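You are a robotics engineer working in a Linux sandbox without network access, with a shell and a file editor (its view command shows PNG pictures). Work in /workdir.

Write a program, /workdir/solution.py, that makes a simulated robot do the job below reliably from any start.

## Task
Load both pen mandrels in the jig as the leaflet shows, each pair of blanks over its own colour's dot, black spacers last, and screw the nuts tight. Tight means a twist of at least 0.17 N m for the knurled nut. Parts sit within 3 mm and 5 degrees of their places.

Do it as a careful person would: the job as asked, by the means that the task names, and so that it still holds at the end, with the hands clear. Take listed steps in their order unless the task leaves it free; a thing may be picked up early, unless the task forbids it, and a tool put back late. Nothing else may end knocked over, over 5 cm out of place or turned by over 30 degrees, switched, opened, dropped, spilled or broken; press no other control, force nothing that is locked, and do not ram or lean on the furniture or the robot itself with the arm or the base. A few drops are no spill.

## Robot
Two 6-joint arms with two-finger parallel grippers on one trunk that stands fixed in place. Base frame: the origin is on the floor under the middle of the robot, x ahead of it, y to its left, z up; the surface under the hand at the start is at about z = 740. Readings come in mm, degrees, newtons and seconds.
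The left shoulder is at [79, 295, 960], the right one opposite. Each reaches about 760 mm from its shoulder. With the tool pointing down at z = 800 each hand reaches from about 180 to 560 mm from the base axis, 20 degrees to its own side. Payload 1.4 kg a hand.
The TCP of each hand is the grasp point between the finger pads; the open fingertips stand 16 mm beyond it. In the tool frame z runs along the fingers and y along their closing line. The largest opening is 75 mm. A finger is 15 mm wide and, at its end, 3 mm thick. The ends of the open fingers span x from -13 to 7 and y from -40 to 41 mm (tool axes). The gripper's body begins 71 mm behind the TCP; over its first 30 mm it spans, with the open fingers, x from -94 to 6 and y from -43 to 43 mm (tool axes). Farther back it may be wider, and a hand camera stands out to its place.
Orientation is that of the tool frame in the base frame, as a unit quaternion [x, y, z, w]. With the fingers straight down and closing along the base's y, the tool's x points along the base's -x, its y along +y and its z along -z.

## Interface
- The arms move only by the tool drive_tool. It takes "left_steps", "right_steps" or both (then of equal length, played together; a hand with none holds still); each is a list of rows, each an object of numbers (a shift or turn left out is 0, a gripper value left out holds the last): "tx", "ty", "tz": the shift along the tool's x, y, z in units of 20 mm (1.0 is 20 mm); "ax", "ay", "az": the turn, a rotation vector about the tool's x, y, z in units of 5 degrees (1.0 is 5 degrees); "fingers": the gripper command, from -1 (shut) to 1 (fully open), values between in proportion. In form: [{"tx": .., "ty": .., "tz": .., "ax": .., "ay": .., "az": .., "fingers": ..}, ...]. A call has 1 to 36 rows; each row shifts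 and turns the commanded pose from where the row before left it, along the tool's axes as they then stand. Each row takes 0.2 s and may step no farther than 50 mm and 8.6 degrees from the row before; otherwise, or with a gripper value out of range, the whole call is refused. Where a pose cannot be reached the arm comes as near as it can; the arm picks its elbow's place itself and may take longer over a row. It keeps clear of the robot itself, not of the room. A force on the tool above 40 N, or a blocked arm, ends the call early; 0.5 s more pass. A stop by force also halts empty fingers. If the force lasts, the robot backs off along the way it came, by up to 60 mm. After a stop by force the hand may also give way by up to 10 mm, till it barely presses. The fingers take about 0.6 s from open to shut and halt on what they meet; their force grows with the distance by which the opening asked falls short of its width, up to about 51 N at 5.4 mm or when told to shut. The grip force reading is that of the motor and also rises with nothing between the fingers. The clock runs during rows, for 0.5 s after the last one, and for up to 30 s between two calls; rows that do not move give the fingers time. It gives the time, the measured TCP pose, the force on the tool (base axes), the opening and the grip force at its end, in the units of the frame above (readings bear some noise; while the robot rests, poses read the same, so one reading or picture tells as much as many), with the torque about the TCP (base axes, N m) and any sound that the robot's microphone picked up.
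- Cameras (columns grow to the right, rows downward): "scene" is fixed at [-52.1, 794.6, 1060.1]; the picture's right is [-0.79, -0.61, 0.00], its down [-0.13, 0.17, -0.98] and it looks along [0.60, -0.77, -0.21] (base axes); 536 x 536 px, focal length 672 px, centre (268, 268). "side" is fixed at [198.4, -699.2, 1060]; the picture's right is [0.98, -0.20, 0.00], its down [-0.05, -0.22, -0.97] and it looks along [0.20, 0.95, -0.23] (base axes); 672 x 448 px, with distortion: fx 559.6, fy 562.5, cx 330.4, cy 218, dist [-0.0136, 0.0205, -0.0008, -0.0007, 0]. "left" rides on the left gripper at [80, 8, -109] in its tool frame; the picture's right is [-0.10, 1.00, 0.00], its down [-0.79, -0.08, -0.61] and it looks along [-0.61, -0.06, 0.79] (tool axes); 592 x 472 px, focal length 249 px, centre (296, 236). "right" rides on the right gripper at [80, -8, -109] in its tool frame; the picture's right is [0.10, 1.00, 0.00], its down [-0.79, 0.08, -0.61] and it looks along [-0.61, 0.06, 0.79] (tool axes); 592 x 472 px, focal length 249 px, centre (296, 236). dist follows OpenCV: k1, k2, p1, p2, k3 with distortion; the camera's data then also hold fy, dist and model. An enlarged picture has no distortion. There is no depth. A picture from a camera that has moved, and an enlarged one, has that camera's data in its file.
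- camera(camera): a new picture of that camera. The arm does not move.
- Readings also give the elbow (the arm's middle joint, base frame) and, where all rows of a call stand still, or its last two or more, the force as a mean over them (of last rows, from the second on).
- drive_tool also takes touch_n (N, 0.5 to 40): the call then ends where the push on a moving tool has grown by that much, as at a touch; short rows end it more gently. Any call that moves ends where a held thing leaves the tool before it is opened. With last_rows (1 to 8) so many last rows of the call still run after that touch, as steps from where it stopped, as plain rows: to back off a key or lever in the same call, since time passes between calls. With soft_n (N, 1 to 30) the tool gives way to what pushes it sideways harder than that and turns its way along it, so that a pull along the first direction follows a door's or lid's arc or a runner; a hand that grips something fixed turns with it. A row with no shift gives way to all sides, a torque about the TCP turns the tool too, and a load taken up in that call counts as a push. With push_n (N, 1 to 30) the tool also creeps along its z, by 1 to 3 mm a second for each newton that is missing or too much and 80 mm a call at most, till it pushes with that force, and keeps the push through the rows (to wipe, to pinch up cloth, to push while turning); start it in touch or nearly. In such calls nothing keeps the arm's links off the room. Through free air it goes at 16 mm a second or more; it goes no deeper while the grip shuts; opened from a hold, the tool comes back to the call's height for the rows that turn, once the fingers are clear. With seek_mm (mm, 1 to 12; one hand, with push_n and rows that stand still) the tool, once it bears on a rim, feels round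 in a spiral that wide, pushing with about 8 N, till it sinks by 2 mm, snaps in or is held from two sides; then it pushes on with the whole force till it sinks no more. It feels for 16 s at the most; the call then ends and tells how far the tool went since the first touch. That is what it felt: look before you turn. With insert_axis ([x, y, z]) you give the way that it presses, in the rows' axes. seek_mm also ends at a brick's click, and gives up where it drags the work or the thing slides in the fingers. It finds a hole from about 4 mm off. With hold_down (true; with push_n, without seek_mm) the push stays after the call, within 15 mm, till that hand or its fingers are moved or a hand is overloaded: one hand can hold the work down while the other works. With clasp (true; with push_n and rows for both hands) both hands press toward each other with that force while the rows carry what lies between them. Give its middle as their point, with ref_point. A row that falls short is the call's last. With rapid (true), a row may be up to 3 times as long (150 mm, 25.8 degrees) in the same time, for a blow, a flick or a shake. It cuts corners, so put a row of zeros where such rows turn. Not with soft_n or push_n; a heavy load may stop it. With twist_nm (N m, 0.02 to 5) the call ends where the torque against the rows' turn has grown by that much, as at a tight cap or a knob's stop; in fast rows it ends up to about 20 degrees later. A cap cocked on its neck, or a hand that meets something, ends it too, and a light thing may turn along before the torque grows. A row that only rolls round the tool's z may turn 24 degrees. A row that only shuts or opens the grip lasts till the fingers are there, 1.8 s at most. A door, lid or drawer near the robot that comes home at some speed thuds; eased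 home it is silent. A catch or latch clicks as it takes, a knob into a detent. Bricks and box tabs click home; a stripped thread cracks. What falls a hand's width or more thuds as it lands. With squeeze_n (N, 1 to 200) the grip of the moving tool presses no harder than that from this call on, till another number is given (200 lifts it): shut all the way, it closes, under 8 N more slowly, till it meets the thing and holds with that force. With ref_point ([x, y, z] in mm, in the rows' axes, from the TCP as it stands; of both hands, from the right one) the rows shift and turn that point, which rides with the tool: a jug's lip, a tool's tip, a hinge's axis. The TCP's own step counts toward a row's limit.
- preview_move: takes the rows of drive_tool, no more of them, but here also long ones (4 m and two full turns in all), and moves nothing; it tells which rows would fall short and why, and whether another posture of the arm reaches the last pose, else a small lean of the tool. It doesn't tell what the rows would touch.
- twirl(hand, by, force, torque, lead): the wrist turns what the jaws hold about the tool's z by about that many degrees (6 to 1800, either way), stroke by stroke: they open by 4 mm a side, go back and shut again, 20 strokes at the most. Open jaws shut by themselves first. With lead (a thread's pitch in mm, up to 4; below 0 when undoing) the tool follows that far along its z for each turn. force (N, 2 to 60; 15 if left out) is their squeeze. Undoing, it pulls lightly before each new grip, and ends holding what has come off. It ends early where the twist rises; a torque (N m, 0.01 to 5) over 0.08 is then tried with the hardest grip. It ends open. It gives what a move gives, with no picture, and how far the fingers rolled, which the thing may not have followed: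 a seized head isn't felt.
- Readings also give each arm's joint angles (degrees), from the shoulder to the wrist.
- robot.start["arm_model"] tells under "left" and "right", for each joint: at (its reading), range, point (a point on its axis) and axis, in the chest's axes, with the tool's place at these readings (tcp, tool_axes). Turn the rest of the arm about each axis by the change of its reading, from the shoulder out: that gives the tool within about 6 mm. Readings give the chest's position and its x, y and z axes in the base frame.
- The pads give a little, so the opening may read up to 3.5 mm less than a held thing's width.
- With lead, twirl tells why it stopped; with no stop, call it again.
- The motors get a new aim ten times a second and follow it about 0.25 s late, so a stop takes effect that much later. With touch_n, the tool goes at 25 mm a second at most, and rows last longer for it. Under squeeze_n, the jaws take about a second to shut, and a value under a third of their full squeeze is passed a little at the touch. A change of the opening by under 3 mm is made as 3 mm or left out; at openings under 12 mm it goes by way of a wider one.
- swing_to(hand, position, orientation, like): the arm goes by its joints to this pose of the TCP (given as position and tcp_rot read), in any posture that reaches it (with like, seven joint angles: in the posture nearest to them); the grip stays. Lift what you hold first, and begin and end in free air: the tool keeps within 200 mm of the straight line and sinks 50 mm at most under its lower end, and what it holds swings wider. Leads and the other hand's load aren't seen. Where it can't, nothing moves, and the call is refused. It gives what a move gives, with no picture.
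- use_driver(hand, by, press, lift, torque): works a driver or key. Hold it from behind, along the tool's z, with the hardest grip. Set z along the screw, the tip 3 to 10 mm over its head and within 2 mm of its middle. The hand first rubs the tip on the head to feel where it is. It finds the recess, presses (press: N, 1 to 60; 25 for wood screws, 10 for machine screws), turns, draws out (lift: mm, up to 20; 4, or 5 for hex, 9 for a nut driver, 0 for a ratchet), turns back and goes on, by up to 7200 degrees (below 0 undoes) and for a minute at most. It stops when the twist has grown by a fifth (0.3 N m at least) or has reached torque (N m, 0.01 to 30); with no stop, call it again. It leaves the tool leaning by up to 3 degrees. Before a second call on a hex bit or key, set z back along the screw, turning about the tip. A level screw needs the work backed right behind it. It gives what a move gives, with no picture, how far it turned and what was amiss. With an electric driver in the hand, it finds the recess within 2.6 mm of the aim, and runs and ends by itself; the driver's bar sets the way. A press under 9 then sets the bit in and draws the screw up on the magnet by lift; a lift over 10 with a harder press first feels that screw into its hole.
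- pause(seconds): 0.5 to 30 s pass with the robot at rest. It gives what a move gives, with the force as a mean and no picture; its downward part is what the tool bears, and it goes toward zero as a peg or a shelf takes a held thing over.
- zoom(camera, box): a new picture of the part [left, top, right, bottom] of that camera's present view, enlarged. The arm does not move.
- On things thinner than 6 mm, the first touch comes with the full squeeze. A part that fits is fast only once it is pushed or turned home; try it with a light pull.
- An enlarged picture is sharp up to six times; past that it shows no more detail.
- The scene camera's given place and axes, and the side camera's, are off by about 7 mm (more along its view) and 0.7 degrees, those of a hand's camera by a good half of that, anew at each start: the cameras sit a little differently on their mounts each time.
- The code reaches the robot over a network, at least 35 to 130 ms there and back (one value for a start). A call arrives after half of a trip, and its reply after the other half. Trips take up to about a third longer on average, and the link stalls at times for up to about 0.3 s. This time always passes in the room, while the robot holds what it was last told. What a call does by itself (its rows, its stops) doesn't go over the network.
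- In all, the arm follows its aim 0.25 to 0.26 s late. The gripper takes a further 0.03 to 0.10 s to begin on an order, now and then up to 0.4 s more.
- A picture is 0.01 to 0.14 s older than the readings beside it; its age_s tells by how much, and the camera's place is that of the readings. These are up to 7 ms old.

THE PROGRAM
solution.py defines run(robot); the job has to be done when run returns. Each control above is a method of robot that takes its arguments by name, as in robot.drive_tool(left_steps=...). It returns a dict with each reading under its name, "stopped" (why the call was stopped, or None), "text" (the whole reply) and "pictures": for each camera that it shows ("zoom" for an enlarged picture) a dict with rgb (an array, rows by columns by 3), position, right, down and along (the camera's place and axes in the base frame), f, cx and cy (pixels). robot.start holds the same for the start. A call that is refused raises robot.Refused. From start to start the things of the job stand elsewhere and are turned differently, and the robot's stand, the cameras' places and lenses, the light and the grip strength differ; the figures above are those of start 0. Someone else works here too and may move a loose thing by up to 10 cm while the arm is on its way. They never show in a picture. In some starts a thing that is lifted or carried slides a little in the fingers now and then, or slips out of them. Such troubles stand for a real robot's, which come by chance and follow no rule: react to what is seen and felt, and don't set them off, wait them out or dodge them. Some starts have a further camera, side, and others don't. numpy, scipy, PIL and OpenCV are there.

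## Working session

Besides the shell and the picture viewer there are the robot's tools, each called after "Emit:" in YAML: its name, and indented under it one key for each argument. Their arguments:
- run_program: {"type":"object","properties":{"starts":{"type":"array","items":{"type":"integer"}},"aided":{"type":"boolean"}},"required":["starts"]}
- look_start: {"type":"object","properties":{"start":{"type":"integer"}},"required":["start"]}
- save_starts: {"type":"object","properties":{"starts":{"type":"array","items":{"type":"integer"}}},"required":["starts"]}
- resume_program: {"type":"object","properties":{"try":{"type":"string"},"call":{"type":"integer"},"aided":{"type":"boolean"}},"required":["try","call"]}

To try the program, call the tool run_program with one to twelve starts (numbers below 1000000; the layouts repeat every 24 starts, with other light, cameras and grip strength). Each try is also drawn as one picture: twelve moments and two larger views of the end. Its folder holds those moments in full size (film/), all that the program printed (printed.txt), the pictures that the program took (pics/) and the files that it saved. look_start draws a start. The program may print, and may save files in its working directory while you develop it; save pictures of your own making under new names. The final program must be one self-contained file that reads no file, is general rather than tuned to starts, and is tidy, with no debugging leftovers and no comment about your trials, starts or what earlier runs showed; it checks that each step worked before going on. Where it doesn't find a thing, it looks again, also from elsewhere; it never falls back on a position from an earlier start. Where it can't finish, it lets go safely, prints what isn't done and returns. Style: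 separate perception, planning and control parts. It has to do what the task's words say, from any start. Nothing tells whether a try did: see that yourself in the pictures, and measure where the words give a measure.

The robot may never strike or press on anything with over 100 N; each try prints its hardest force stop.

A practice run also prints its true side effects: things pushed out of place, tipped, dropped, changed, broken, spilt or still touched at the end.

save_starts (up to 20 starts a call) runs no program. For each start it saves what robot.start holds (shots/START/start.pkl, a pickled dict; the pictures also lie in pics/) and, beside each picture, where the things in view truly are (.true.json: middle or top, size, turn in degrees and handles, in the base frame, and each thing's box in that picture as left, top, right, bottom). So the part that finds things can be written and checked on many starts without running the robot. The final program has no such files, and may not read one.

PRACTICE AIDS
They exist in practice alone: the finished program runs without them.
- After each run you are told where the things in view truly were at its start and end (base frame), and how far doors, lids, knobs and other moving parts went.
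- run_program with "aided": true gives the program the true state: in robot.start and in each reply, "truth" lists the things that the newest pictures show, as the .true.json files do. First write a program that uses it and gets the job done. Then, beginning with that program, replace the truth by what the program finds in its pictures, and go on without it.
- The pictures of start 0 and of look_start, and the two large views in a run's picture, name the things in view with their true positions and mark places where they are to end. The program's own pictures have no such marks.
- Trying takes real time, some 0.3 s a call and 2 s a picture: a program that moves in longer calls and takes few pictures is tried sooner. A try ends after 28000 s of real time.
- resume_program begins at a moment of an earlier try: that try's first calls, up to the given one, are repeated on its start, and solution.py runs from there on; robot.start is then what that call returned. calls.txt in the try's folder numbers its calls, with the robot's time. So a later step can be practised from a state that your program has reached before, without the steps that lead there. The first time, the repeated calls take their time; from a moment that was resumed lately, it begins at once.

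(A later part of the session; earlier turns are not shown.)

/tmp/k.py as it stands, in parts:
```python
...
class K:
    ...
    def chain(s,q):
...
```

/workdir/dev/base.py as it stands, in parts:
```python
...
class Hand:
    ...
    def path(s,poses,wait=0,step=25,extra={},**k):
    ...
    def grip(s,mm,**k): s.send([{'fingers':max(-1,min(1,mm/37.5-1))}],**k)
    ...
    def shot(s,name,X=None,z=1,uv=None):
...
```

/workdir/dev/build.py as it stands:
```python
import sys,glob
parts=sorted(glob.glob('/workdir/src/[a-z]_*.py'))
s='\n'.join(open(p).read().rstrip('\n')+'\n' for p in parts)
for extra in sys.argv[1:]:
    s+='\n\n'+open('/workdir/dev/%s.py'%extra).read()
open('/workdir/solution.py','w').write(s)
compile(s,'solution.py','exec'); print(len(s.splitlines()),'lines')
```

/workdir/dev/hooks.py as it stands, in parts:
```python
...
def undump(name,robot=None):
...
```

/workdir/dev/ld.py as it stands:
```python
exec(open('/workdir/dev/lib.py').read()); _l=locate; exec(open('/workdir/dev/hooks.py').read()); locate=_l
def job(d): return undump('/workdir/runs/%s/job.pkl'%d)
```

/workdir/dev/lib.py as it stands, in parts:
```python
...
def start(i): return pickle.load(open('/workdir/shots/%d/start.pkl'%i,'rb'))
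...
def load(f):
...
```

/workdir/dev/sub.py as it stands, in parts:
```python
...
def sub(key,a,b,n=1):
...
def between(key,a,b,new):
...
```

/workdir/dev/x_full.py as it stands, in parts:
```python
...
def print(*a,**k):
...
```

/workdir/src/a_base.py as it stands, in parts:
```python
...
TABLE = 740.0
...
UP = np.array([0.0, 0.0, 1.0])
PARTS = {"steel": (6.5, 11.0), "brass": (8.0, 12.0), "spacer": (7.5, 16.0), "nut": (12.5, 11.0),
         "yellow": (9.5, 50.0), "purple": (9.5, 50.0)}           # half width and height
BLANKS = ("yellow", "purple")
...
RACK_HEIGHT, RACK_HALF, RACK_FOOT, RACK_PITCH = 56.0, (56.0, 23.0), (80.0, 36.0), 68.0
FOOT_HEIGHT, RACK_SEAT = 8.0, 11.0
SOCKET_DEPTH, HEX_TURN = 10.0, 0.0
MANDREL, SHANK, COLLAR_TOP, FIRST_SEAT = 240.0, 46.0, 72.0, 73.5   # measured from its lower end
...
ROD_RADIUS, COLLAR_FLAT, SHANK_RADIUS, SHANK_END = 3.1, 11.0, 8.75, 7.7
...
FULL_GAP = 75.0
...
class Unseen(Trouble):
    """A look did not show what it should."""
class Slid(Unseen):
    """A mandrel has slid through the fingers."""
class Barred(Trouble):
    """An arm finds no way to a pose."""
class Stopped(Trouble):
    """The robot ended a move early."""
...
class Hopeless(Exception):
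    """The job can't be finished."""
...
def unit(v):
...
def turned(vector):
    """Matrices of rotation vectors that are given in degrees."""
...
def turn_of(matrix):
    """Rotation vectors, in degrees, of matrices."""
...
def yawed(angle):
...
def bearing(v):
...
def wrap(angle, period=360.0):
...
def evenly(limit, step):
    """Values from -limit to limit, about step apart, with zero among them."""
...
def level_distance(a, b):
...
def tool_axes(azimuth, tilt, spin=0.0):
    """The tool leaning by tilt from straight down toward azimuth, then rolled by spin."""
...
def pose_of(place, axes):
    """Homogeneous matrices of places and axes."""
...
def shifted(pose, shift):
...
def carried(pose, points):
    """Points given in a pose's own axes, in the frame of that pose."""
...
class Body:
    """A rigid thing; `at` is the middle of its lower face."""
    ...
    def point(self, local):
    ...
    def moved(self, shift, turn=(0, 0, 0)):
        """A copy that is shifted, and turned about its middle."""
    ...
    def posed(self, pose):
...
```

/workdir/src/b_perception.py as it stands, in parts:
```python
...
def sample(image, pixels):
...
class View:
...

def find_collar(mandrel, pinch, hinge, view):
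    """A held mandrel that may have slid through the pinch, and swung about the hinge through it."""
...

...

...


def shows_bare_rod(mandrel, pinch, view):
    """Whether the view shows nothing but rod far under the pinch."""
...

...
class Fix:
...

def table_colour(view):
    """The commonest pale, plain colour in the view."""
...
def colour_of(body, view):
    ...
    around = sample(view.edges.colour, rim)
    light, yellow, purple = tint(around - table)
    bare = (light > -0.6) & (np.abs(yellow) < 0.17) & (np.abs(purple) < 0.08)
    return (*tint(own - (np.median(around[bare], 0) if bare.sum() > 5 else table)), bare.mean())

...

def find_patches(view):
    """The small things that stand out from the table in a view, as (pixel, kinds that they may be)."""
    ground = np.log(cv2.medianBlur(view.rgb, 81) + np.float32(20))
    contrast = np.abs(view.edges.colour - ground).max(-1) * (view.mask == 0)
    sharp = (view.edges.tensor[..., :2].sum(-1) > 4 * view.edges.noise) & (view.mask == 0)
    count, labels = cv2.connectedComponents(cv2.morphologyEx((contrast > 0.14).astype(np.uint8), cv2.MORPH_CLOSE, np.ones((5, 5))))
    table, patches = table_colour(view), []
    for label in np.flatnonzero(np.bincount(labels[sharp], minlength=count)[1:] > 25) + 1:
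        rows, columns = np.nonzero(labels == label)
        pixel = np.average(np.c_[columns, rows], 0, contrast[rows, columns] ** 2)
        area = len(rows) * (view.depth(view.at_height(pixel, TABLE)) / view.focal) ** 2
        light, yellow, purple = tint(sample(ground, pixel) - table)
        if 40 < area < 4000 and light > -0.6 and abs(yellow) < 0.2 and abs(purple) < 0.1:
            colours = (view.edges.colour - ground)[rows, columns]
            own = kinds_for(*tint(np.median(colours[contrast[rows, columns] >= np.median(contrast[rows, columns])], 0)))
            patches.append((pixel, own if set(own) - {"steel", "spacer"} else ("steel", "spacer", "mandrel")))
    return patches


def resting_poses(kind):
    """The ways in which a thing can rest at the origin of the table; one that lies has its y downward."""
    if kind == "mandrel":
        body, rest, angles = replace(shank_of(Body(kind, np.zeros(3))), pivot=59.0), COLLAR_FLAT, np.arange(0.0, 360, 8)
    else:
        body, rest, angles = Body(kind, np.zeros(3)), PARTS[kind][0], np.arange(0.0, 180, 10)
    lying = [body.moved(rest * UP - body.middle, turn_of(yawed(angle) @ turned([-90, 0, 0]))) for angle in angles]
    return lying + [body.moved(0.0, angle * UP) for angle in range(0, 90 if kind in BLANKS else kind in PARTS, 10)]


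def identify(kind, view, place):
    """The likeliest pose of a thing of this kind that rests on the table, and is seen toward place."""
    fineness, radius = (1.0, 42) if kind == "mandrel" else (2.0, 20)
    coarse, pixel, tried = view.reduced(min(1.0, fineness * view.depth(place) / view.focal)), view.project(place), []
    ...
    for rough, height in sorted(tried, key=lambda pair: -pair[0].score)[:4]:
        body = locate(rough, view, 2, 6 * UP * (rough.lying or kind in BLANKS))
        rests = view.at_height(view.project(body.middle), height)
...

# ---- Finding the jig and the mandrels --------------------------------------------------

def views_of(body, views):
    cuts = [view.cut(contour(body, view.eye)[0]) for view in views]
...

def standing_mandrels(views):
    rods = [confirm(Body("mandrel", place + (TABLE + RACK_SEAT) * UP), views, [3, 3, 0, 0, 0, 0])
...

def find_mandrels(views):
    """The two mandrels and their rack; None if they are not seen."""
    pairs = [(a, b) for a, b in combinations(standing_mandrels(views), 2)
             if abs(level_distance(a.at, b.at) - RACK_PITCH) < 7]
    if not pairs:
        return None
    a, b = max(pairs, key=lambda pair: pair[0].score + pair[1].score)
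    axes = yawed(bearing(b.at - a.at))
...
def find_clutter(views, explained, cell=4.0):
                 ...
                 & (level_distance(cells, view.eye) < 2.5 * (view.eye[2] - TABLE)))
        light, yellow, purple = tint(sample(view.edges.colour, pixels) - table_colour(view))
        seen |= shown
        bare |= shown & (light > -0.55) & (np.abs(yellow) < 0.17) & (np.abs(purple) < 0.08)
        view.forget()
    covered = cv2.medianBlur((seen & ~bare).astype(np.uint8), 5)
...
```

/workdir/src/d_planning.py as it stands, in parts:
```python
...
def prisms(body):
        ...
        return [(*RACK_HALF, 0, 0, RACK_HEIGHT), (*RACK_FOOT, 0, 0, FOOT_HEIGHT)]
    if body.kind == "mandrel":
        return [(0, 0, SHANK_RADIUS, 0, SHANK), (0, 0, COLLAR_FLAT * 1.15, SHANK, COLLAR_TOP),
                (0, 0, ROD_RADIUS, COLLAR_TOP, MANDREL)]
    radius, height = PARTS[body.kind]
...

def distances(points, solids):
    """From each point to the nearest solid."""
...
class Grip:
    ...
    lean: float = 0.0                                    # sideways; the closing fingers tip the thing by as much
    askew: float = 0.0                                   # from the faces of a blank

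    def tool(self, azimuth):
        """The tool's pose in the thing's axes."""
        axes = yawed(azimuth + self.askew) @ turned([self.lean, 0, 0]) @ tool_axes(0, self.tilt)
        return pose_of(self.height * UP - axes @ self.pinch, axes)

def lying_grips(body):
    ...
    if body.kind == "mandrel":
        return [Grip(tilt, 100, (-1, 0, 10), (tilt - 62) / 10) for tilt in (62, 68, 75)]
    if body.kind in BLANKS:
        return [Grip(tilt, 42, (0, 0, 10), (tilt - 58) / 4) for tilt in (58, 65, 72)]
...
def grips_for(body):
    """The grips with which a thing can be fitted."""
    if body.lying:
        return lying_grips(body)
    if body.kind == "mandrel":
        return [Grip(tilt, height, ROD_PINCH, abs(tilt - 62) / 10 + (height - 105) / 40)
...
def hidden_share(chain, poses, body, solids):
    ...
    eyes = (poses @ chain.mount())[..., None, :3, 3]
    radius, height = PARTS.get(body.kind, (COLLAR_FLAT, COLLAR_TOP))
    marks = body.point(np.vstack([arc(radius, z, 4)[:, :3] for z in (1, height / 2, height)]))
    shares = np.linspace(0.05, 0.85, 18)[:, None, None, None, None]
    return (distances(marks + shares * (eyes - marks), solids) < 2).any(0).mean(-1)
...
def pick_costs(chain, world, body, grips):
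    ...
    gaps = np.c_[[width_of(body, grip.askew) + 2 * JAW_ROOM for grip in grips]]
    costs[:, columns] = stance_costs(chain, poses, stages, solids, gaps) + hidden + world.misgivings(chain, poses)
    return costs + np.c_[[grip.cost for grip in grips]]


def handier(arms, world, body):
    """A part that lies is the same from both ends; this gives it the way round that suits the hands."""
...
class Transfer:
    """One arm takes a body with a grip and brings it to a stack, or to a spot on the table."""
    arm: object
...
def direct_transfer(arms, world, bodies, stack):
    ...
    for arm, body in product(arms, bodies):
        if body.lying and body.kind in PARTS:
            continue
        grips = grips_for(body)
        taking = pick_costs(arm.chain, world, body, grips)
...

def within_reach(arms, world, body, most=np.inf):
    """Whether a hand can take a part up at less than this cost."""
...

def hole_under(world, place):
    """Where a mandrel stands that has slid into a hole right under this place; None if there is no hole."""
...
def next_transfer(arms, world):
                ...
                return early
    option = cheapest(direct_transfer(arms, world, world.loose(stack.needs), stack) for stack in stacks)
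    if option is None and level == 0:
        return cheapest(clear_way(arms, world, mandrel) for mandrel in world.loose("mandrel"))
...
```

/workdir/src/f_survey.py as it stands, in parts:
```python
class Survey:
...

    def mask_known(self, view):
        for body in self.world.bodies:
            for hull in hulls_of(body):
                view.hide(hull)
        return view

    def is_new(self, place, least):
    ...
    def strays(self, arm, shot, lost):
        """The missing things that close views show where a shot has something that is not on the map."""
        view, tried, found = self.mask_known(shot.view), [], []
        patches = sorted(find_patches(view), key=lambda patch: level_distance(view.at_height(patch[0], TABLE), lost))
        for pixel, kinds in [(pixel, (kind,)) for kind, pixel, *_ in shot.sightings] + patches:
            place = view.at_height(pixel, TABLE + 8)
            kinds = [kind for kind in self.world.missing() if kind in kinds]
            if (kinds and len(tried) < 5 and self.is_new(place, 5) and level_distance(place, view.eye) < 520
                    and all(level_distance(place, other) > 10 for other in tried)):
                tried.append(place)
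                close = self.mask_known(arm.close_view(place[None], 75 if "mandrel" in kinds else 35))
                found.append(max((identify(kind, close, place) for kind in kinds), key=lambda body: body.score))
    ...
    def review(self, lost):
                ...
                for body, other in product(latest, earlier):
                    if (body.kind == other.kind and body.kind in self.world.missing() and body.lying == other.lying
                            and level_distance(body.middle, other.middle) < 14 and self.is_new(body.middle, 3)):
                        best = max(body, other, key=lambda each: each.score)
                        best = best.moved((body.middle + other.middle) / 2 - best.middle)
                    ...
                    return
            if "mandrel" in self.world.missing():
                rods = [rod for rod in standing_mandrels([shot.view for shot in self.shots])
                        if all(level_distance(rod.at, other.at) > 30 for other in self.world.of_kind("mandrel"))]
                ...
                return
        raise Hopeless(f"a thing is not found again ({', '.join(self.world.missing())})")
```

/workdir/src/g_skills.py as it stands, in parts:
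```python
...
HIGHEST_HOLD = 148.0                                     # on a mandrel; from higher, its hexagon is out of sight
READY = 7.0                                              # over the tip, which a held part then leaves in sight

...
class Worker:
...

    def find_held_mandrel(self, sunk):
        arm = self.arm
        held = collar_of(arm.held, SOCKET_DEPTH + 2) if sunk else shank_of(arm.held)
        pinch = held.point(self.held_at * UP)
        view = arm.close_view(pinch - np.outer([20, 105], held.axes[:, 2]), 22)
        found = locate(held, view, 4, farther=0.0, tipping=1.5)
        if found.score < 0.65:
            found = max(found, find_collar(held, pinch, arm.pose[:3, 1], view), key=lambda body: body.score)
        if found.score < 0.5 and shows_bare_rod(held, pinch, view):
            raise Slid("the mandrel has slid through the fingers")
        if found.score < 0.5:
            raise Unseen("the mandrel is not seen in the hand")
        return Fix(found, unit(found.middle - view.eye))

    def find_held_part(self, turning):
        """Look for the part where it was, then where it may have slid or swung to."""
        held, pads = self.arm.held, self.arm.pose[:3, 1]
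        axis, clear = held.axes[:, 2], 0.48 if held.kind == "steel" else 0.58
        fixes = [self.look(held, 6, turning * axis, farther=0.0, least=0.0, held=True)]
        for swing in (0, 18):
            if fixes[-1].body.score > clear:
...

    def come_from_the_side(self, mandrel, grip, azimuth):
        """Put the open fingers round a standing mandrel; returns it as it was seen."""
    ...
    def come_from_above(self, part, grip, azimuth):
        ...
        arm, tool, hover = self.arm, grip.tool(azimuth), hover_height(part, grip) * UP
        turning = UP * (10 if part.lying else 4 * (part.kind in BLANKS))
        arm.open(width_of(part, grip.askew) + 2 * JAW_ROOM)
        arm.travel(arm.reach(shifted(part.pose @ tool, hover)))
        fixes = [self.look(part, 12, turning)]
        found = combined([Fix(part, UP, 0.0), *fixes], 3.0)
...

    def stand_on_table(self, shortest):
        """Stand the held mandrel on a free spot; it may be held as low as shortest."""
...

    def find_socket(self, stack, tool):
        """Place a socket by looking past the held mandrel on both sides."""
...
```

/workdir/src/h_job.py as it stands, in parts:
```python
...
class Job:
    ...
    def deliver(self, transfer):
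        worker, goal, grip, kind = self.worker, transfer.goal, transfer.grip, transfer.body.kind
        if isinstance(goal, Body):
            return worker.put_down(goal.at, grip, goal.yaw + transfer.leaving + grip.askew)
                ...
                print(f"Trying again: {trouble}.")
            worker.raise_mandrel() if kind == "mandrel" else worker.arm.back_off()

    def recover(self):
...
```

View /tmp/a.png

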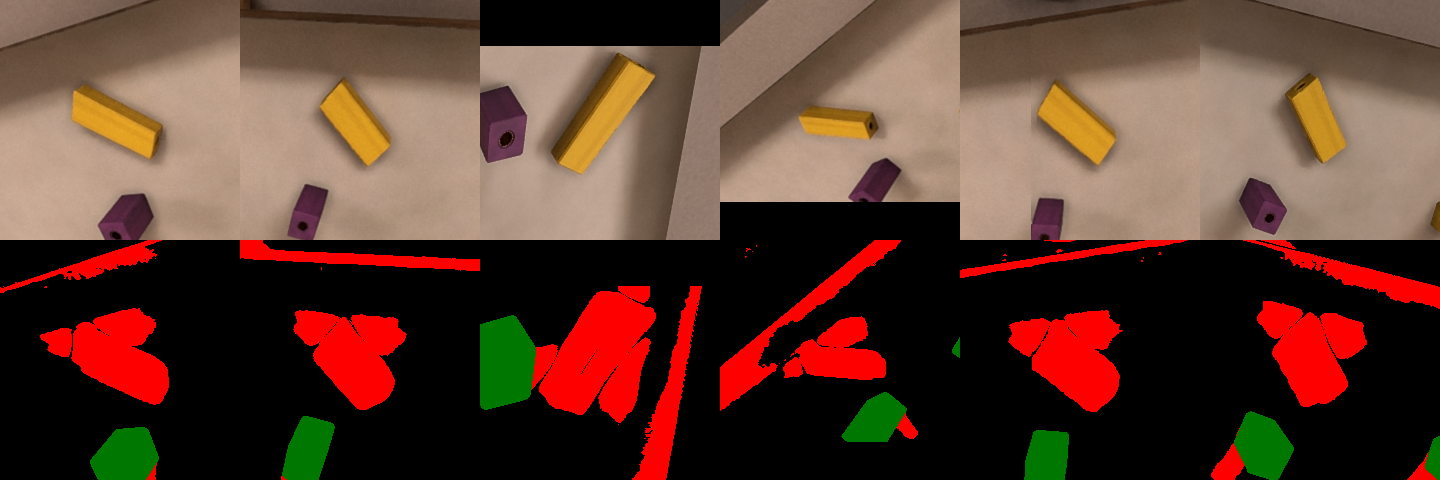

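```bash
cd /workdir && cp -r src /tmp/src_038 && cat dev/sub.py && sed -n 159,164p src/b_perception.py && sed -n 239,250p src/b_perception.py && cat > /tmp/t.py <<'E'
exec(open('/workdir/dev/ld.py').read())
import glob
for d in sorted(glob.glob('/workdir/runs/03[678]_*'))[::2]:
    try: S=undump(d+'/sees.pkl')
    except Exception as e: continue
    out=[]
    for _,k,body,f,v,a,kw in S:
        if body.kind=='mandrel' and a[0]==12 and body.pivot==60 and f.score>.5:
            g=locate(body,v,12,30*UP); h=locate(body.moved(0.,25*UP),v,12,30*UP)
            out.append('%.0f/%.2f %.0f/%.2f %.0f/%.2f'%(wrap(f.yaw-body.yaw,60),f.score,wrap(g.yaw-body.yaw,60),g.score,wrap(h.yaw-body.yaw,60),h.score))
    print(d[-11:],' | '.join(out))
E
python3 /tmp/t.py
```

```text
import glob
def sub(key,a,b,n=1):
    path=glob.glob('/workdir/src/%s_*.py'%key)[0] if len(key)==1 else key
    s=open(path).read(); assert a in s,(path,a); open(path,'w').write(s.replace(a,b,n))
def between(key,a,b,new):
    path=glob.glob('/workdir/src/%s_*.py'%key)[0] if len(key)==1 else key
    s=open(path).read(); i=s.index(a); j=s.index(b,i) if b else len(s); open(path,'w').write(s[:i]+new+s[j:])
def polygon(flat, sides, centre=(0.0, 0.0)):
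    """Corners of a regular polygon that has a side facing along y."""
    angle = np.pi / 2 + (np.arange(sides) + 0.5) * 2 * np.pi / sides
    return centre + np.c_[np.cos(angle), np.sin(angle)] * flat / np.cos(np.pi / sides)


def tip_contour(eye, detail, bare):
    """The upper end of a mandrel, down to the height bare."""
    shoulder = MANDREL - THREAD
    thread = [(3.0 if k % 2 else 2.47, MANDREL - 1.1 - k * PITCH / 2) for k in range(28, -1, -1)]
    lines = outer_lines(thread, eye, 1) + outer_lines([thread[-1], (1.92, MANDREL)], eye, detail)
    lines += rims([thread[-1], (1.92, MANDREL), (0, MANDREL)], eye, 6 * detail)
    lines.append(arc(ROD_RADIUS, shoulder, 5 * detail, bearing(eye), 70))
    if bare < shoulder - 3:
        lines += flanks(ROD_RADIUS, bare, shoulder, eye, int((shoulder - bare) * detail / 3))
    return lines


036_start10 4/0.70 4/0.70 -29/0.65
036_start12 3/0.80 13/0.60 12/0.59 | 4/0.82 4/0.82 3/0.82
036_start14 -1/0.71 -1/0.71 -1/0.71 | 2/0.79 3/0.79 3/0.80
036_start16 0/0.81 0/0.81 0/0.81 | -3/0.85 -3/0.85 -3/0.85
/036_start6 -2/0.66 -14/0.52 -10/0.49 | -2/0.67 -4/0.66 -4/0.66
/036_start8 -7/0.52 5/0.68 5/0.68 | -3/0.76 -3/0.76 -3/0.76 | 1/0.79 2/0.78 2/0.78
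/037_start1 -5/0.75 -25/0.57 -24/0.57 | -6/0.74 -6/0.74 -6/0.74
/037_start3 -4/0.77 -23/0.63 -23/0.63 | -3/0.77 -3/0.77 -3/0.77
/037_start6 1/0.67 -0/0.68 -0/0.69
/038_start1 4/0.76 -4/0.78 -4/0.78 | 1/0.78 1/0.78 1/0.78
/038_start3 -5/0.76 -5/0.76 -5/0.76 | -2/0.78 -3/0.79 -3/0.78 | -2/0.83 -1/0.82 -1/0.82 | 4/0.68 4/0.68 -7/0.81
```

```bash
cd /workdir && cat > /tmp/e.py <<'E'
import sys; sys.path.insert(0,'/workdir/dev')
from sub import *
# ---- perception
between('b','def find_collar(','def shows_bare_rod','''def find_collar(mandrel, pinch, hinge, view, holds, swings):
    """A held mandrel that may have slid through the pinch, and swung about the hinge through it."""
    coarse, tried = view.reduced(min(1.0, 2.5 * view.depth(pinch) / view.focal)), []

    def merit(trial):
        return trial.score - 0.012 * np.linalg.norm(turn_of(trial.axes @ mandrel.axes.T))

    for held_at, swing in product(holds, swings):
        axes = turned(swing * hinge) @ mandrel.axes
        trial = replace(mandrel, at=pinch - held_at * axes[:, 2], axes=axes)
        if view.shows(trial.point([0, 0, SHANK])):
            tried.append(replace(slide(collar_of(trial), coarse, 6), feature=mandrel.feature))
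    found = [locate(trial, view, 1.5, farther=0.0, tipping=2.0) for trial in sorted(tried, key=merit)[-3:]]
    return max(found, key=merit, default=replace(mandrel, score=0.0))


def find_hanging(mandrel, pinch, hinge, view):
    """A mandrel that hangs about plumb from the pinch, however it is turned and wherever it is held."""
    coarse, tried = view.reduced(min(1.0, 1.5 * view.depth(mandrel.middle) / view.focal)), []
    for held_at, swing in product(range(165, 236, 10), evenly(21, 3.5)):
        axes = turned(swing * hinge) @ mandrel.axes
        trial = replace(mandrel, at=pinch - held_at * axes[:, 2], axes=axes)
        tried.append(slide(trial, coarse, 11, turns=np.outer([-20, 0, 20], axes[:, 2])))
    found = [locate(trial, view, 2, 12 * trial.axes[:, 2], 0.0, 1.5) for trial in sorted(tried, key=lambda trial: -trial.score)[:4]]
    return max(found, key=lambda trial: trial.score)


''')
sub('b','''def table_colour(view):''','''def is_bare(light, yellow, purple):
    """Whether a tint is that of the table, lit or in shade."""
    return (light > -0.58) & (np.abs(yellow) < 0.17) & (np.abs(purple) < 0.08)


def table_colour(view):''')
sub('b','''    light, yellow, purple = tint(around - table)
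    bare = (light > -0.6) & (np.abs(yellow) < 0.17) & (np.abs(purple) < 0.08)
''','''    bare = is_bare(*tint(around - table))
''')
sub('b','''        light, yellow, purple = tint(sample(view.edges.colour, pixels) - table_colour(view))
        seen |= shown
        bare |= shown & (light > -0.55) & (np.abs(yellow) < 0.17) & (np.abs(purple) < 0.08)
''','''        seen |= shown
        bare |= shown & is_bare(*tint(sample(view.edges.colour, pixels) - table_colour(view)))
''')
between('b','def find_patches(','def identify(','''def find_patches(view):
    """The small things that stand out from the table in a view, as (pixel, kinds that they may be)."""
    contrast = np.abs(view.edges.colour - np.log(cv2.medianBlur(view.rgb, 81) + np.float32(20))).max(-1)
    light, yellow, purple = tint(view.edges.colour - table_colour(view))
    golden, violet = (yellow > 0.38) & (purple < 0.05), (purple > 0.17) & (yellow < 0.2)
    grey = (contrast > 0.14) & (cv2.dilate(np.uint8(golden | violet), np.ones((7, 7))) == 0)
    shown, bare, patches = view.mask == 0, is_bare(light, yellow, purple), []
    sharp = shown & (view.edges.tensor[..., :2].sum(-1) > 4 * view.edges.noise)
    for kinds, blobs in (("brass", "nut", "yellow"), golden), (("purple",), violet), (("steel", "spacer", "mandrel"), grey):
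        count, labels = cv2.connectedComponents(cv2.morphologyEx(np.uint8(blobs & shown), cv2.MORPH_CLOSE, np.ones((5, 5))))
        for label in np.flatnonzero(np.bincount(labels[sharp], minlength=count)[1:] > 25) + 1:
            rows, columns = np.nonzero(labels == label)
            pixel = np.average(np.c_[columns, rows], 0, 0.001 + contrast[rows, columns] ** 2)
            area = len(rows) * (view.depth(view.at_height(pixel, TABLE)) / view.focal) ** 2
            box = tuple(slice(max(index.min() - 12, 0), index.max() + 13) for index in (rows, columns))
            around = shown[box] & (labels[box] != label)
            if 40 < area < 9000 and bare[box][around].sum() > 0.4 * around.sum():
                patches.append((pixel, kinds))
    return patches


def resting_poses(kind):
    """The ways in which a thing can rest at the origin of the table; one that lies has its y downward."""
    if kind == "mandrel":
        body, rest, angles = replace(shank_of(Body(kind, np.zeros(3))), pivot=59.0), COLLAR_FLAT, np.arange(0.0, 360, 8)
    else:
        body, rest, angles = Body(kind, np.zeros(3)), PARTS[kind][0], np.arange(0.0, 180, 10)
    lying = [body.moved(rest * UP - body.middle, turn_of(yawed(angle) @ turned([-90, 0, 0]))) for angle in angles]
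    return lying + [body.moved(0.0, angle * UP) for angle in range(0, 90 if kind in BLANKS else 1 if kind in PARTS else 60, 10)]


''')
sub('b','6 * UP * (rough.lying or kind in BLANKS))','6 * UP * (rough.lying or kind in (*BLANKS, "mandrel")))')
between('b','def standing_mandrels(','    if not pairs:','''def find_mandrels(views):
    """The two mandrels and their rack; None if they are not seen."""
    rods = [confirm(Body("mandrel", place + (TABLE + RACK_SEAT) * UP), views, [3, 3, 0, 0, 0, 0])
            for place in find_rods(views, 6)]
    pairs = [(a, b) for a, b in combinations(rods, 2)
             if min(a.score, b.score) > 0.4 and abs(level_distance(a.at, b.at) - RACK_PITCH) < 7]
''')
between('f','''            if "mandrel" in self.world.missing():
                rods''','        raise Hopeless(f"a thing','')
sub('f','''            place = view.at_height(pixel, TABLE + 8)
            kinds = [kind for kind in self.world.missing() if kind in kinds]
            if (kinds and len(tried) < 5 and self.is_new(place, 5) and level_distance(place, view.eye) < 520
                    and all(level_distance(place, other) > 10 for other in tried)):
''','''            place = view.at_height(pixel, TABLE + 8)
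            kinds = [kind for kind in self.world.missing() if kind in kinds]
            new = self.is_new(place, 5) or "mandrel" in kinds and self.is_new(view.at_height(pixel, TABLE + SHANK + 13), 5)
            if (kinds and new and len(tried) < 5 and level_distance(place, view.eye) < 520
                    and all(level_distance(place, other) > 10 for other in tried)):
''')
# ---- planning
sub('d','''    askew: float = 0.0                                   # from the faces of a blank
''','''    askew: float = 0.0                                   # from the faces of a blank
    spin: float = 0.0                                    # round the fingers
''')
sub('d','@ tool_axes(0, self.tilt)\n','@ tool_axes(0, self.tilt, self.spin)\n')
sub('d','''        return [Grip(tilt, 100, (-1, 0, 10), (tilt - 62) / 10) for tilt in (62, 68, 75)]
''','''        return [Grip(tilt, height, (-1, 0, 9), abs(tilt - 90) / 15 + abs(height - 200) / 15, spin=spin)
                for tilt, height, spin in product((70, 90, 110), (180, 195, 210), (0, 180))]
''')
sub('d','''    radius, height = PARTS.get(body.kind, (COLLAR_FLAT, COLLAR_TOP))
    marks = body.point(np.vstack([arc(radius, z, 4)[:, :3] for z in (1, height / 2, height)]))
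''','''    radius, low = (PARTS[body.kind][0], 1) if body.kind in PARTS else (ROD_RADIUS, MANDREL - 50)
    marks = body.point(np.vstack([arc(radius, z, 4)[:, :3] for z in np.linspace(low, body.height, 3)]))
''')
sub('d','''        if body.lying and body.kind in PARTS:
            continue
''','''        if body.lying:
            continue
''')
sub('d','''def within_reach(''','''def raising(arms, world, mandrel):
    """The best way to take up a mandrel that lies; None if there is none."""
    grips = lying_grips(mandrel)
    return cheapest(best_transfer(arm, mandrel, grips, pick_costs(arm.chain, world, mandrel, grips),
                                  np.zeros((len(grips), len(AZIMUTHS))), None) for arm in arms)


def within_reach(''')
sub('d','''    option = cheapest(direct_transfer(arms, world, world.loose(stack.needs), stack) for stack in stacks)
''','''    option = (cheapest(raising(arms, world, mandrel) for mandrel in world.loose("mandrel") if mandrel.lying)
              or cheapest(direct_transfer(arms, world, world.loose(stack.needs), stack) for stack in stacks))
''')
sub('d','"""One arm takes a body with a grip and brings it to a stack, or to a spot on the table."""','"""One arm takes a body with a grip and brings it to a stack, to a spot on the table, or only upright."""')
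sub('d','''def hole_under(''','''def raised(pose, mandrel, height):
    """Poses by which a hand that holds a lying mandrel at this height tips it up onto its end."""
    angles = np.radians(np.arange(15.0, 91, 15))[:, None]
    return shifted(pose, height * ((np.cos(angles) - 1) * mandrel.axes[:, 2] + np.sin(angles) * UP))


def hanging_pose(arm, pose):
    """The steep pose of the tool at this place from which its camera best sees a hanging mandrel."""
    poses = pose_of(pose[:3, 3], tool_axes(bearing(forward(pose)), np.array([28.0, 18, 8, 0])))
    joints, reached = arm.chain.solve(poses, arm.joints)
    return poses[np.argmax(reached & (slack_of(arm.chain, joints) > 3))]


def hole_under(''')
sub('d','''    costs[:, columns] = stance_costs(chain, poses, stages, solids, gaps) + hidden + world.misgivings(chain, poses)
''','''    costs[:, columns] = stance_costs(chain, poses, stages, solids, gaps) + hidden + world.misgivings(chain, poses)
    if body.kind == "mandrel" and body.lying:
        ways = np.array([raised(pose, body, grip.height) for pose, grip in zip(poses[:, 0], grips)])
        costs[:, columns] += stance_costs(chain, ways, ((0, 0, 5),), solids, gaps).mean(1, keepdims=True) / 2
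''')
# ---- skills
between('g','    def find_held_mandrel(','    def find_held_part','''    def find_held_mandrel(self, sunk):
        arm, hangs = self.arm, self.held_at > HANGING_HOLD
        held = collar_of(arm.held, SOCKET_DEPTH + 2) if sunk and not hangs else shank_of(arm.held)
        pinch, hinge = held.point(self.held_at * UP), arm.pose[:3, 1]
        if hangs:
            view = arm.close_view(pinch - np.outer([100, 225], held.axes[:, 2]), 40)
            found = find_hanging(held, pinch, hinge, view)
        else:
            view = arm.close_view(pinch - np.outer([20, 105], held.axes[:, 2]), 22)
            found = locate(held, view, 4, farther=0.0, tipping=1.5)
            if found.score < 0.65:
                found = max(found, find_collar(held, pinch, hinge, view, range(85, 170, 4), evenly(24, 6)),
                            key=lambda body: body.score)
            if found.score < 0.5 and shows_bare_rod(held, pinch, view):
                raise Slid("the mandrel has slid through the fingers")
        if found.score < 0.5:
            raise Unseen("the mandrel is not seen in the hand")
        return Fix(found, unit(found.middle - view.eye))

''')
sub('g','''READY = 7.0 ''','''HANGING_HOLD = 172.0                                     # from here up, its tip clears the palm of an upright hand
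READY = 7.0 ''')
sub('g','''    def come_from_the_side(''','''    def hang_mandrel(self, *way):
        """Ease the grip, go this way and stand the hand up, so that the mandrel swings to hang under it."""
        arm, yaw, held_at = self.arm, self.arm.held.yaw, max(self.held_at, HANGING_HOLD + 1)
        arm.shut(LOOSE_SQUEEZE)
        arm.straight(*way, hanging_pose(arm, (arm.pose, *way)[-1]))
        arm.shut(FULL_SQUEEZE)
        plumb = pose_of(carried(arm.pose, np.array([ROD_PINCH]))[0] - held_at * UP, yawed(yaw))
        arm.load = arm.load.posed(np.linalg.inv(arm.pose) @ plumb)

    def come_from_the_side(''')
sub('g','''        turning = UP * (10 if part.lying else 4 * (part.kind in BLANKS))
''','''        turning = UP * (10 if part.lying else 4 * (part.kind in BLANKS))
        if part.kind == "mandrel":
            part = replace(part, feature=partial(tip_contour, bare=MANDREL - 70), pivot=grip.height)
''')
sub('g','''        if body.kind == "mandrel":
            self.raise_mandrel()
        else:''','''        if standing_mandrel:
            self.raise_mandrel()
        elif body.kind == "mandrel":
            self.hang_mandrel(*shifted(raised(arm.pose, body, grip.height), 6 * UP))
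        else:''')
between('g','    def stand_on_table(','    def find_socket','''    def stand_on_table(self):
        """Stand the held mandrel on a free spot."""
        arm = self.arm
        arm.straight(shifted(arm.pose, max(CARRIED - arm.held.at[2], 0) * UP))
        pose = parking_pose(arm, self.world)
        if pose is None:
            raise Barred("there is no place to stand the mandrel on")
        arm.travel(arm.reach(self.holding(shifted(pose, (CARRIED - TABLE) * UP))))
        self.bring(shifted(pose, 12 * UP))
        with suppress(Unseen):
            self.look_at_load()
        arm.settle(self.holding(shifted(pose, 8 * UP)), 4.0, 4.0, point=arm.load.at, tries=5)
        for depth in range(0, 70, 6):
            left = self.bring(shifted(pose, -depth * UP)) + depth
            print("   lower", depth, "%.1f" % left, arm.held.at.round(1), arm.held.axes[:, 2])
            if left > 5:
                break
        return Body("mandrel", arm.held.at * [1, 1, 0] + TABLE * UP, yawed(arm.held.yaw))

    def set_mandrel_aside(self):
        """Let go of a mandrel where it stands safely, so that it can be gripped anew."""
        arm, hole = self.arm, None
        try:
            self.look_at_load(sunk=True)
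            if arm.held.at[2] < TABLE + RACK_HEIGHT - 15 and self.held_at < HANGING_HOLD:
                hole = hole_under(self.world, arm.held.at)
        except Slid:                                     # it may reach down to the table
            longest = np.clip(arm.pose[2, 3] - TABLE, self.held_at, MANDREL)
            arm.load = arm.load.moved((self.held_at - longest) * arm.load.axes[:, 2])
            hole = hole_under(self.world, arm.pose[:3, 3])
            if hole is None:
                arm.straight(shifted(arm.pose, (CARRIED - TABLE) * UP))
                self.hang_mandrel()
                self.look_at_load()
        except Unseen:
            pass
        self.world.bodies.append(self.stand_on_table() if hole is None else Body("mandrel", hole, yawed(arm.held.yaw)))
        arm.open(FULL_GAP / 2)
        self.retreat()

''')
sub('h','''        if isinstance(goal, Body):''','''        if goal is None:
            return worker.set_mandrel_aside()
        if isinstance(goal, Body):''')
sub('h','''            worker.raise_mandrel() if kind == "mandrel" else worker.arm.back_off()
''','''            if kind == "mandrel":
                worker.raise_mandrel()
            else:
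                worker.arm.back_off()
''')
E
python3 /tmp/e.py && cat > /tmp/t.py <<'E'
exec(open('/workdir/dev/ld.py').read())
J=job('038_start1'); W=J.world
for m in W.loose('mandrel'):
    for a in J.arms:
        t=time.time(); print(a.side,pick_costs(a.chain,W,m,lying_grips(m)).min(1).round(1),'%.1f'%(time.time()-t))
T=next_transfer(J.arms,W); print(T.arm.side,T.grip,T.taking,T.goal,T.cost)
for d,r,lost,kind in (('036_start14','review20',(391,61),'steel'),('038_start2','review7',(232,27),'yellow'),('038_start2','review6',(360,-32),'steel'),('038_start2','review4',(391,150),'mandrel'),('038_start2','review2',(391,150),'mandrel'),('038_start1','review2',(440,106),'mandrel'),('038_start1','review5',(445,197),'mandrel')):
    S=undump('/workdir/runs/%s/%s.pkl'%(d,r)); J=job(d); W=J.world
    W.bodies=[b for b in W.bodies if level_distance(b.middle,np.r_[lost,0])>20 and not (kind=='mandrel' and (b.lying or b.at[2]>760))]
    out=[]
    for s in S[:8]:
        v=s.view; v.mask=None; J.survey.mask_known(v); t=time.time()
        p=np.r_[lost,748 if r not in('review4','review2') or d!='038_start2' else 799]; u=v.project(p)
        P=[(px,k) for px,k in find_patches(v) if kind in k]; Q=[px for px,k in P if J.survey.is_new(v.at_height(px,748),5) and level_distance(v.at_height(px,748),v.eye)<520]
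        out.append('%s%d/%d:%s'%('v' if v.shows(p) else '-',len(Q),len(P),'%.0f'%min([np.linalg.norm(px-u)*v.depth(p)/v.focal for px,k in P]+[999])))
    print(d,r,'%.1f'%(time.time()-t),out)
E
python3 /tmp/t.py
```

```text
left [inf 5.  inf 4.3 inf inf inf inf inf inf inf inf inf inf inf inf inf inf] 0.0
right [inf inf inf inf inf inf inf inf inf inf inf inf inf inf inf inf inf inf] 0.0
left [inf inf inf inf inf inf 3.7 inf inf inf inf inf 5.2 inf inf inf inf inf] 0.0
right [inf inf inf inf inf inf inf inf inf inf inf inf inf inf inf inf inf inf] 0.0
left Grip(tilt=90, height=180, pinch=(-1, 0, 9), cost=1.3333333333333333, lean=0.0, askew=0.0, spin=0) 90.0 None 3.70376068583228
036_start14 review20 0.1 ['v8/11:2', 'v9/22:1', 'v2/11:2', 'v10/14:3', 'v3/15:2', 'v6/11:3', 'v3/8:2', 'v5/11:2']
038_start2 review7 0.2 ['v2/2:5', '-1/3:407', 'v1/1:7', '-1/5:399', '-0/2:406', '-1/4:422', '-0/0:999', 'v2/7:6']
038_start2 review6 0.2 ['v17/21:2', 'v10/27:3']
038_start2 review4 0.1 ['v11/18:32', 'v18/30:23', 'v10/28:8', 'v12/18:5']
038_start2 review2 0.1 ['v7/15:71', 'v19/40:13', 'v9/14:11', '-6/19:60']
038_start1 review2 0.2 ['v12/20:43', 'v11/19:52', 'v11/21:46', '-3/23:152']
038_start1 review5 0.2 ['v18/29:2', 'v9/24:2']
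```

```bash
cd /workdir && cat > /tmp/t.py <<'E'
exec(open('/workdir/dev/ld.py').read())
ims=[]
for d,r,lost,kind,k in (('038_start2','review6',(360,-32),'steel',0),('038_start2','review2',(391,150),'mandrel',1),('038_start1','review2',(440,106),'mandrel',1),('036_start14','review20',(391,61),'steel',3)):
    S=undump('/workdir/runs/%s/%s.pkl'%(d,r)); J=job(d); W=J.world
    W.bodies=[b for b in W.bodies if level_distance(b.middle,np.r_[lost,0])>20 and not (kind=='mandrel' and (b.lying or b.at[2]>760))]
    v=S[k].view; v.mask=None; J.survey.mask_known(v); img=v.rgb.copy(); img[v.mask>0,1]//=2
    for px,kk in find_patches(v):
        if kind in kk and J.survey.is_new(v.at_height(px,748),5) and level_distance(v.at_height(px,748),v.eye)<520: cv2.circle(img,tuple(px.astype(int).tolist()),12,(255,0,0),2)
    ims.append(cv2.resize(img,None,fx=.68,fy=.68))
cv2.imwrite('/tmp/a.png',np.vstack([np.hstack(ims[:2]),np.hstack(ims[2:])])[...,::-1])
E
python3 /tmp/t.py
```

```text
(no output)
```

View /tmp/a.png

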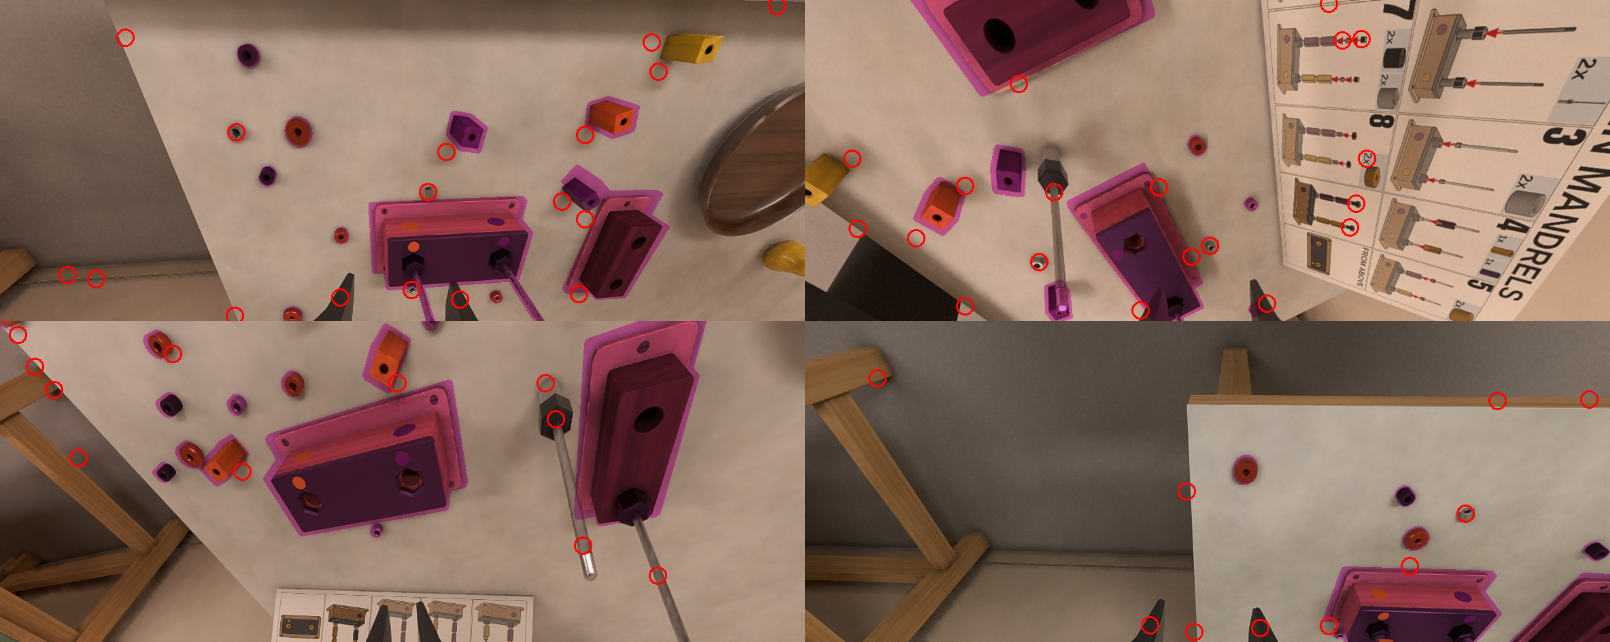

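```bash
cd /workdir && cat > /tmp/e.py <<'E'
import sys; sys.path.insert(0,'/workdir/dev')
from sub import *
sub('b','''            if 40 < area < 9000 and bare[box][around].sum() > 0.4 * around.sum():
                patches.append((pixel, kinds))
''','''            ground = light[box][around & bare[box]]
            if (40 < area < 9000 and len(ground) > 0.4 * around.sum()
                    and (blobs is not grey or np.median(ground) - np.percentile(light[rows, columns], 8) > 0.33)):
                patches.append((pixel, kinds))
''')
sub('f','''    def mask_known(self, view):
        for body in self.world.bodies:
            for hull in hulls_of(body):
                view.hide(hull)
        return view
''','''    def mask_known(self, arm, view):
        for hull in finger_hulls(arm.pose, arm.gap) + [hull for body in self.world.bodies for hull in hulls_of(body)]:
            view.hide(hull)
        return view
''')
sub('f','self.mask_known(shot.view)','self.mask_known(arm, shot.view)')
sub('f','self.mask_known(arm.close_view(','self.mask_known(arm, arm.close_view(')
sub('f','len(tried) < 5','len(tried) < 7')
sub('d','''def distances(''','''def finger_hulls(pose, gap):
    """Sets of points whose hulls cover the ends of the fingers."""
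    corners = np.array([(x, gap / 2 + y, z) for z, thick, low in ((18, 5, -9), (-14, 15, -36)) for x in (low, 9) for y in (-2, thick)])
    return [carried(pose, corners * [1, side, 1]) for side in (1, -1)]


def distances(''')
E
python3 /tmp/e.py && cat > dev/ev_patch.py <<'E'
exec(open('/workdir/dev/ld.py').read())
for d,r,lost,kind in (('036_start14','review20',(391,61,746),'steel'),('038_start2','review7',(232,27,750),'yellow'),('038_start2','review6',(360,-32,746),'steel'),('038_start2','review4',(391,150,799),'mandrel'),('038_start2','review2',(391,150,799),'mandrel'),('038_start1','review2',(478,168,799),'mandrel'),('038_start1','review5',(445,197,751),'mandrel')):
    S=undump('/workdir/runs/%s/%s.pkl'%(d,r)); J=job(d); W=J.world; p=np.array(lost,float)
    W.bodies=[b for b in W.bodies if level_distance(b.middle,p)>20 and not (kind=='mandrel' and (b.lying or b.at[2]>760))]
    out=[]
    for s in S[:8]:
        v=s.view; v.mask=None; t=time.time(); a=[a for a in J.arms if np.allclose(a.chain.points[0],s.chain.points[0])][0]; a.joints=s.joints; J.survey.mask_known(a,v)
        u=v.project(p)
        P=[(px,k) for px,k in find_patches(v) if kind in k]; Q=[px for px,k in P if J.survey.is_new(v.at_height(px,748),5) and level_distance(v.at_height(px,748),v.eye)<520]
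        out.append('%s%d/%d:%s'%('v' if v.shows(p) else '-',len(Q),len(P),'%.0f'%min([np.linalg.norm(px-u)*v.depth(p)/v.focal for px,k in P]+[999])))
        if P and v.shows(p):
            px=min(P,key=lambda q:np.linalg.norm(q[0]-u))[0]; pl=v.at_height(px,748); c=v.cut(pl[None],int((75 if kind=='mandrel' else 35)*v.focal/v.depth(pl))); 
            if c is not None: b=identify(kind,c,pl); out[-1]+='(%.2f %s e%.0f y%.0f)'%(b.score,'L' if b.lying else 'S',level_distance(b.middle,p),b.yaw)
    print(d,r,' '.join(out))
E
python3 dev/ev_patch.py
```

```text
036_start14 review20 v3/6:1(0.73 L e1 y119) v5/15:1(0.60 L e1 y37) v1/2:1(0.75 L e1 y119) v4/7:2(0.68 L e1 y121) v1/13:1(0.59 L e1 y29) v3/6:2(0.64 L e1 y123) v3/6:2(0.67 L e1 y117) v3/5:1(0.64 L e1 y124)
038_start2 review7 v2/2:5(0.88 L e3 y138) -1/3:406 v1/1:6(0.91 L e4 y138) -1/5:398 -0/2:405 -1/4:421 -0/0:999 v2/7:7(0.87 L e3 y138)
038_start2 review6 v9/10:1(0.53 L e1 y8) v4/20:3(0.46 L e0 y100)
038_start2 review4 v7/13:0(0.63 S e1 y21) v13/22:23(0.65 S e2 y23) v7/17:8(0.69 S e0 y24) v5/8:5(0.64 S e1 y23)
038_start2 review2 v4/9:0(0.71 S e1 y21) v14/32:13(0.70 S e1 y23) v5/6:6(0.58 S e0 y28) -6/13:60
038_start1 review2 v5/7:13(0.77 S e15 y-3) v7/16:20(0.72 S e16 y55) v5/8:10(0.75 S e14 y-6) -3/20:73
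038_start1 review5 v6/11:1(0.65 L e2 y-100) v5/20:2(0.63 L e0 y-103)
```

```bash
cd /workdir && cat > /tmp/e.py <<'E'
import sys; sys.path.insert(0,'/workdir/dev')
from sub import *
between('f','''                    if (body.kind == other.kind and body.kind in self.world.missing()''','''                        best = max(body''','''                    if agree(body, other) and body.kind in self.world.missing() and self.is_new(body.middle, 3):
''')
sub('b','''

# ---- Finding the jig and the mandrels''','''

def agree(a, b):
    """Whether two finds are the same thing in the same pose."""
    along = a.axes[:, 2] @ b.axes[:, 2]
    return a.kind == b.kind and level_distance(a.middle, b.middle) < 14 and (abs(along) if a.kind in PARTS else along) > 0.9


# ---- Finding the jig and the mandrels''')
E
python3 /tmp/e.py && cat > dev/x_inject.py <<'E'
# lets go of held things on purpose, to practise finding them again
KINDS={'mandrel':2,'steel':1,'yellow':1,'purple':0,'brass':1,'spacer':1,'nut':1}
INJ={'left':None,'rng':None}
_take3=Job.take
def take3(s,T):
    if INJ['rng'] is None: INJ['rng']=np.random.default_rng(int(abs(s.arms[0].robot.start['left_position'][0])*10)+SEED)
    INJ['left']=None; _take3(s,T)
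    if KINDS[T.body.kind]>0 and isinstance(T.goal,Stack):
        KINDS[T.body.kind]-=1; INJ['left']=int(INJ['rng'].integers(8,36) if T.body.kind=='mandrel' else INJ['rng'].integers(2,16))
Job.take=take3
_rec=Job.recover
def rec(s): INJ['left']=None; return _rec(s)
Job.recover=rec
_drive=Arm.drive
SEED=0
def drive(s,aims,**o):
    if INJ['left'] is None or s.load is None or o: return _drive(s,aims,**o)
    if len(aims)<=INJ['left']:
        INJ['left']-=len(aims); return _drive(s,aims,**o)
    k=max(INJ['left'],1); INJ['left']=None; _drive(s,aims[:k])
    topple=s.load.kind=='mandrel' and KINDS['mandrel']==0 and TOPPLE
    print('   INJECT',s.load.kind,s.pose[:3,3].round(),'call',s.robot.n,'topple' if topple else '')
    if topple:
        s.straight(pose_of(s.pose[:3,3]+60*UP,s.pose[:3,:3]@turned([0,INJ['rng'].choice([-12,12]),INJ['rng'].choice([-14,14])])))
        s.read(s.robot.drive_tool(**{s.side+'_steps':[{'fingers':.5},{},{},{}]}))
    else: s.read(s.robot.drive_tool(**{s.side+'_steps':[{'fingers':2*(s.gap+7)/75-1}]}))
    s.read(s.robot.drive_tool(**{s.side+'_steps':[{'fingers':-1.}]}))
    if s.gap<2: raise Stopped('the held thing left (on purpose)')
    if len(aims)>k: _drive(s,aims[k:])
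Arm.drive=drive
TOPPLE=True
E
echo "LEVEL=1" > dev/x_l1.py && python3 dev/build.py hooks x_full x_short x_inject x_l1 && cat dev/dry.py | head -70
```

```text
3113 lines
"""kinematic dry run of the whole job"""
exec(open('/workdir/dev/ev_plan.py').read().split("if __name__")[0])
import traceback
_print=print
def print(*a,**k):
    if not str(a[0]).startswith('  '): _print('    ',*a,**k)
MIN=[]
def glide(s,way,rest=2,**o):
    way=np.array(way); 
    if not o.get('twist_nm') is None:
        s.turns+=abs(difference(s.chain.pose(way[-1]),s.pose)[5])
    s.joints=way[-1]+RNG.normal(0,.08,6); s.t+=.2*(len(way)+rest)+.6; s.n+=1
    if o.get('twist_nm') and s.turns>2100: s.turns=0; raise Stopped('twist')
def tap(s,w): s.joints=s.joints+w; s.t+=1.4; s.n+=1
def aopen(s,gap=75): s.load=None; s._gap=gap; s.n+=1; s.t+=1
def ashut(s,f): s._gap=s.width; s.n+=1; s.t+=1.5
Arm.glide,Arm.tap,Arm.open,Arm.shut,Arm.resync=glide,tap,aopen,ashut,lambda s:None
Arm.gap=property(lambda s:s._gap); Arm._gap=75; Arm.t=Arm.n=Arm.turns=0; Arm.width=25
_close=Worker.close_on
def close_on(s,b,g): s.arm.width=width_of(b); _close(s,b,g)
def look(s,body,*a,**k):
    s.arm.n+=1; p=contour(body,s.arm.frame.eye)[0]
    if s.arm.frame.shows(p).mean()<.6: print('out of view',body.kind,body.pivot,'%.2f'%s.arm.frame.shows(p).mean(),traceback.extract_stack()[-2].name)
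    return Fix(replace(body,score=.9),unit(body.middle-s.arm.frame.eye),1.0,None)
def fhm(s,sunk):
    s.arm.n+=1; return Fix(replace(s.arm.held,score=.9),unit(s.arm.held.middle-s.arm.frame.eye))
Worker.find_held_mandrel=fhm
Worker.close_on,Worker.look,Worker.wrench=close_on,look,lambda s,*a:.3
def srun(s):
    for a in s.arms: a.rise()
def review(s,*a): raise SystemExit('review')
Survey.run=srun
def step(s):
  try: _step(s)
  except Trouble:
    print(''.join(l for l in traceback.format_exc().splitlines(True) if ' in ' in l and 'File' in l)[-420:].replace('  File "/workdir/src/','').replace('\n',' ')); s.bad=True
    raise
_step=Job.step; Job.step=step; Survey.review=lambda s,*a:None
if __name__=='__main__':
  for st in map(int,sys.argv[1:]) if sys.argv[1:] else range(24):
    RNG=np.random.default_rng(st); t=time.time(); J=Job(Fake(start(st))); W=world_of(st); J.world.__dict__.update(W.__dict__); J.MOST_SETBACKS=3
    try: J.work(); J.finish()
    except Hopeless as e: print('FAILED',e)
    _print(st,[len(s.bodies) for s in J.world.stacks],[s.tight for s in J.world.stacks],'calls',sum(a.n for a in J.arms),'t %.0f'%sum(a.t for a in J.arms),'%.0fs'%(time.time()-t),flush=True)
```

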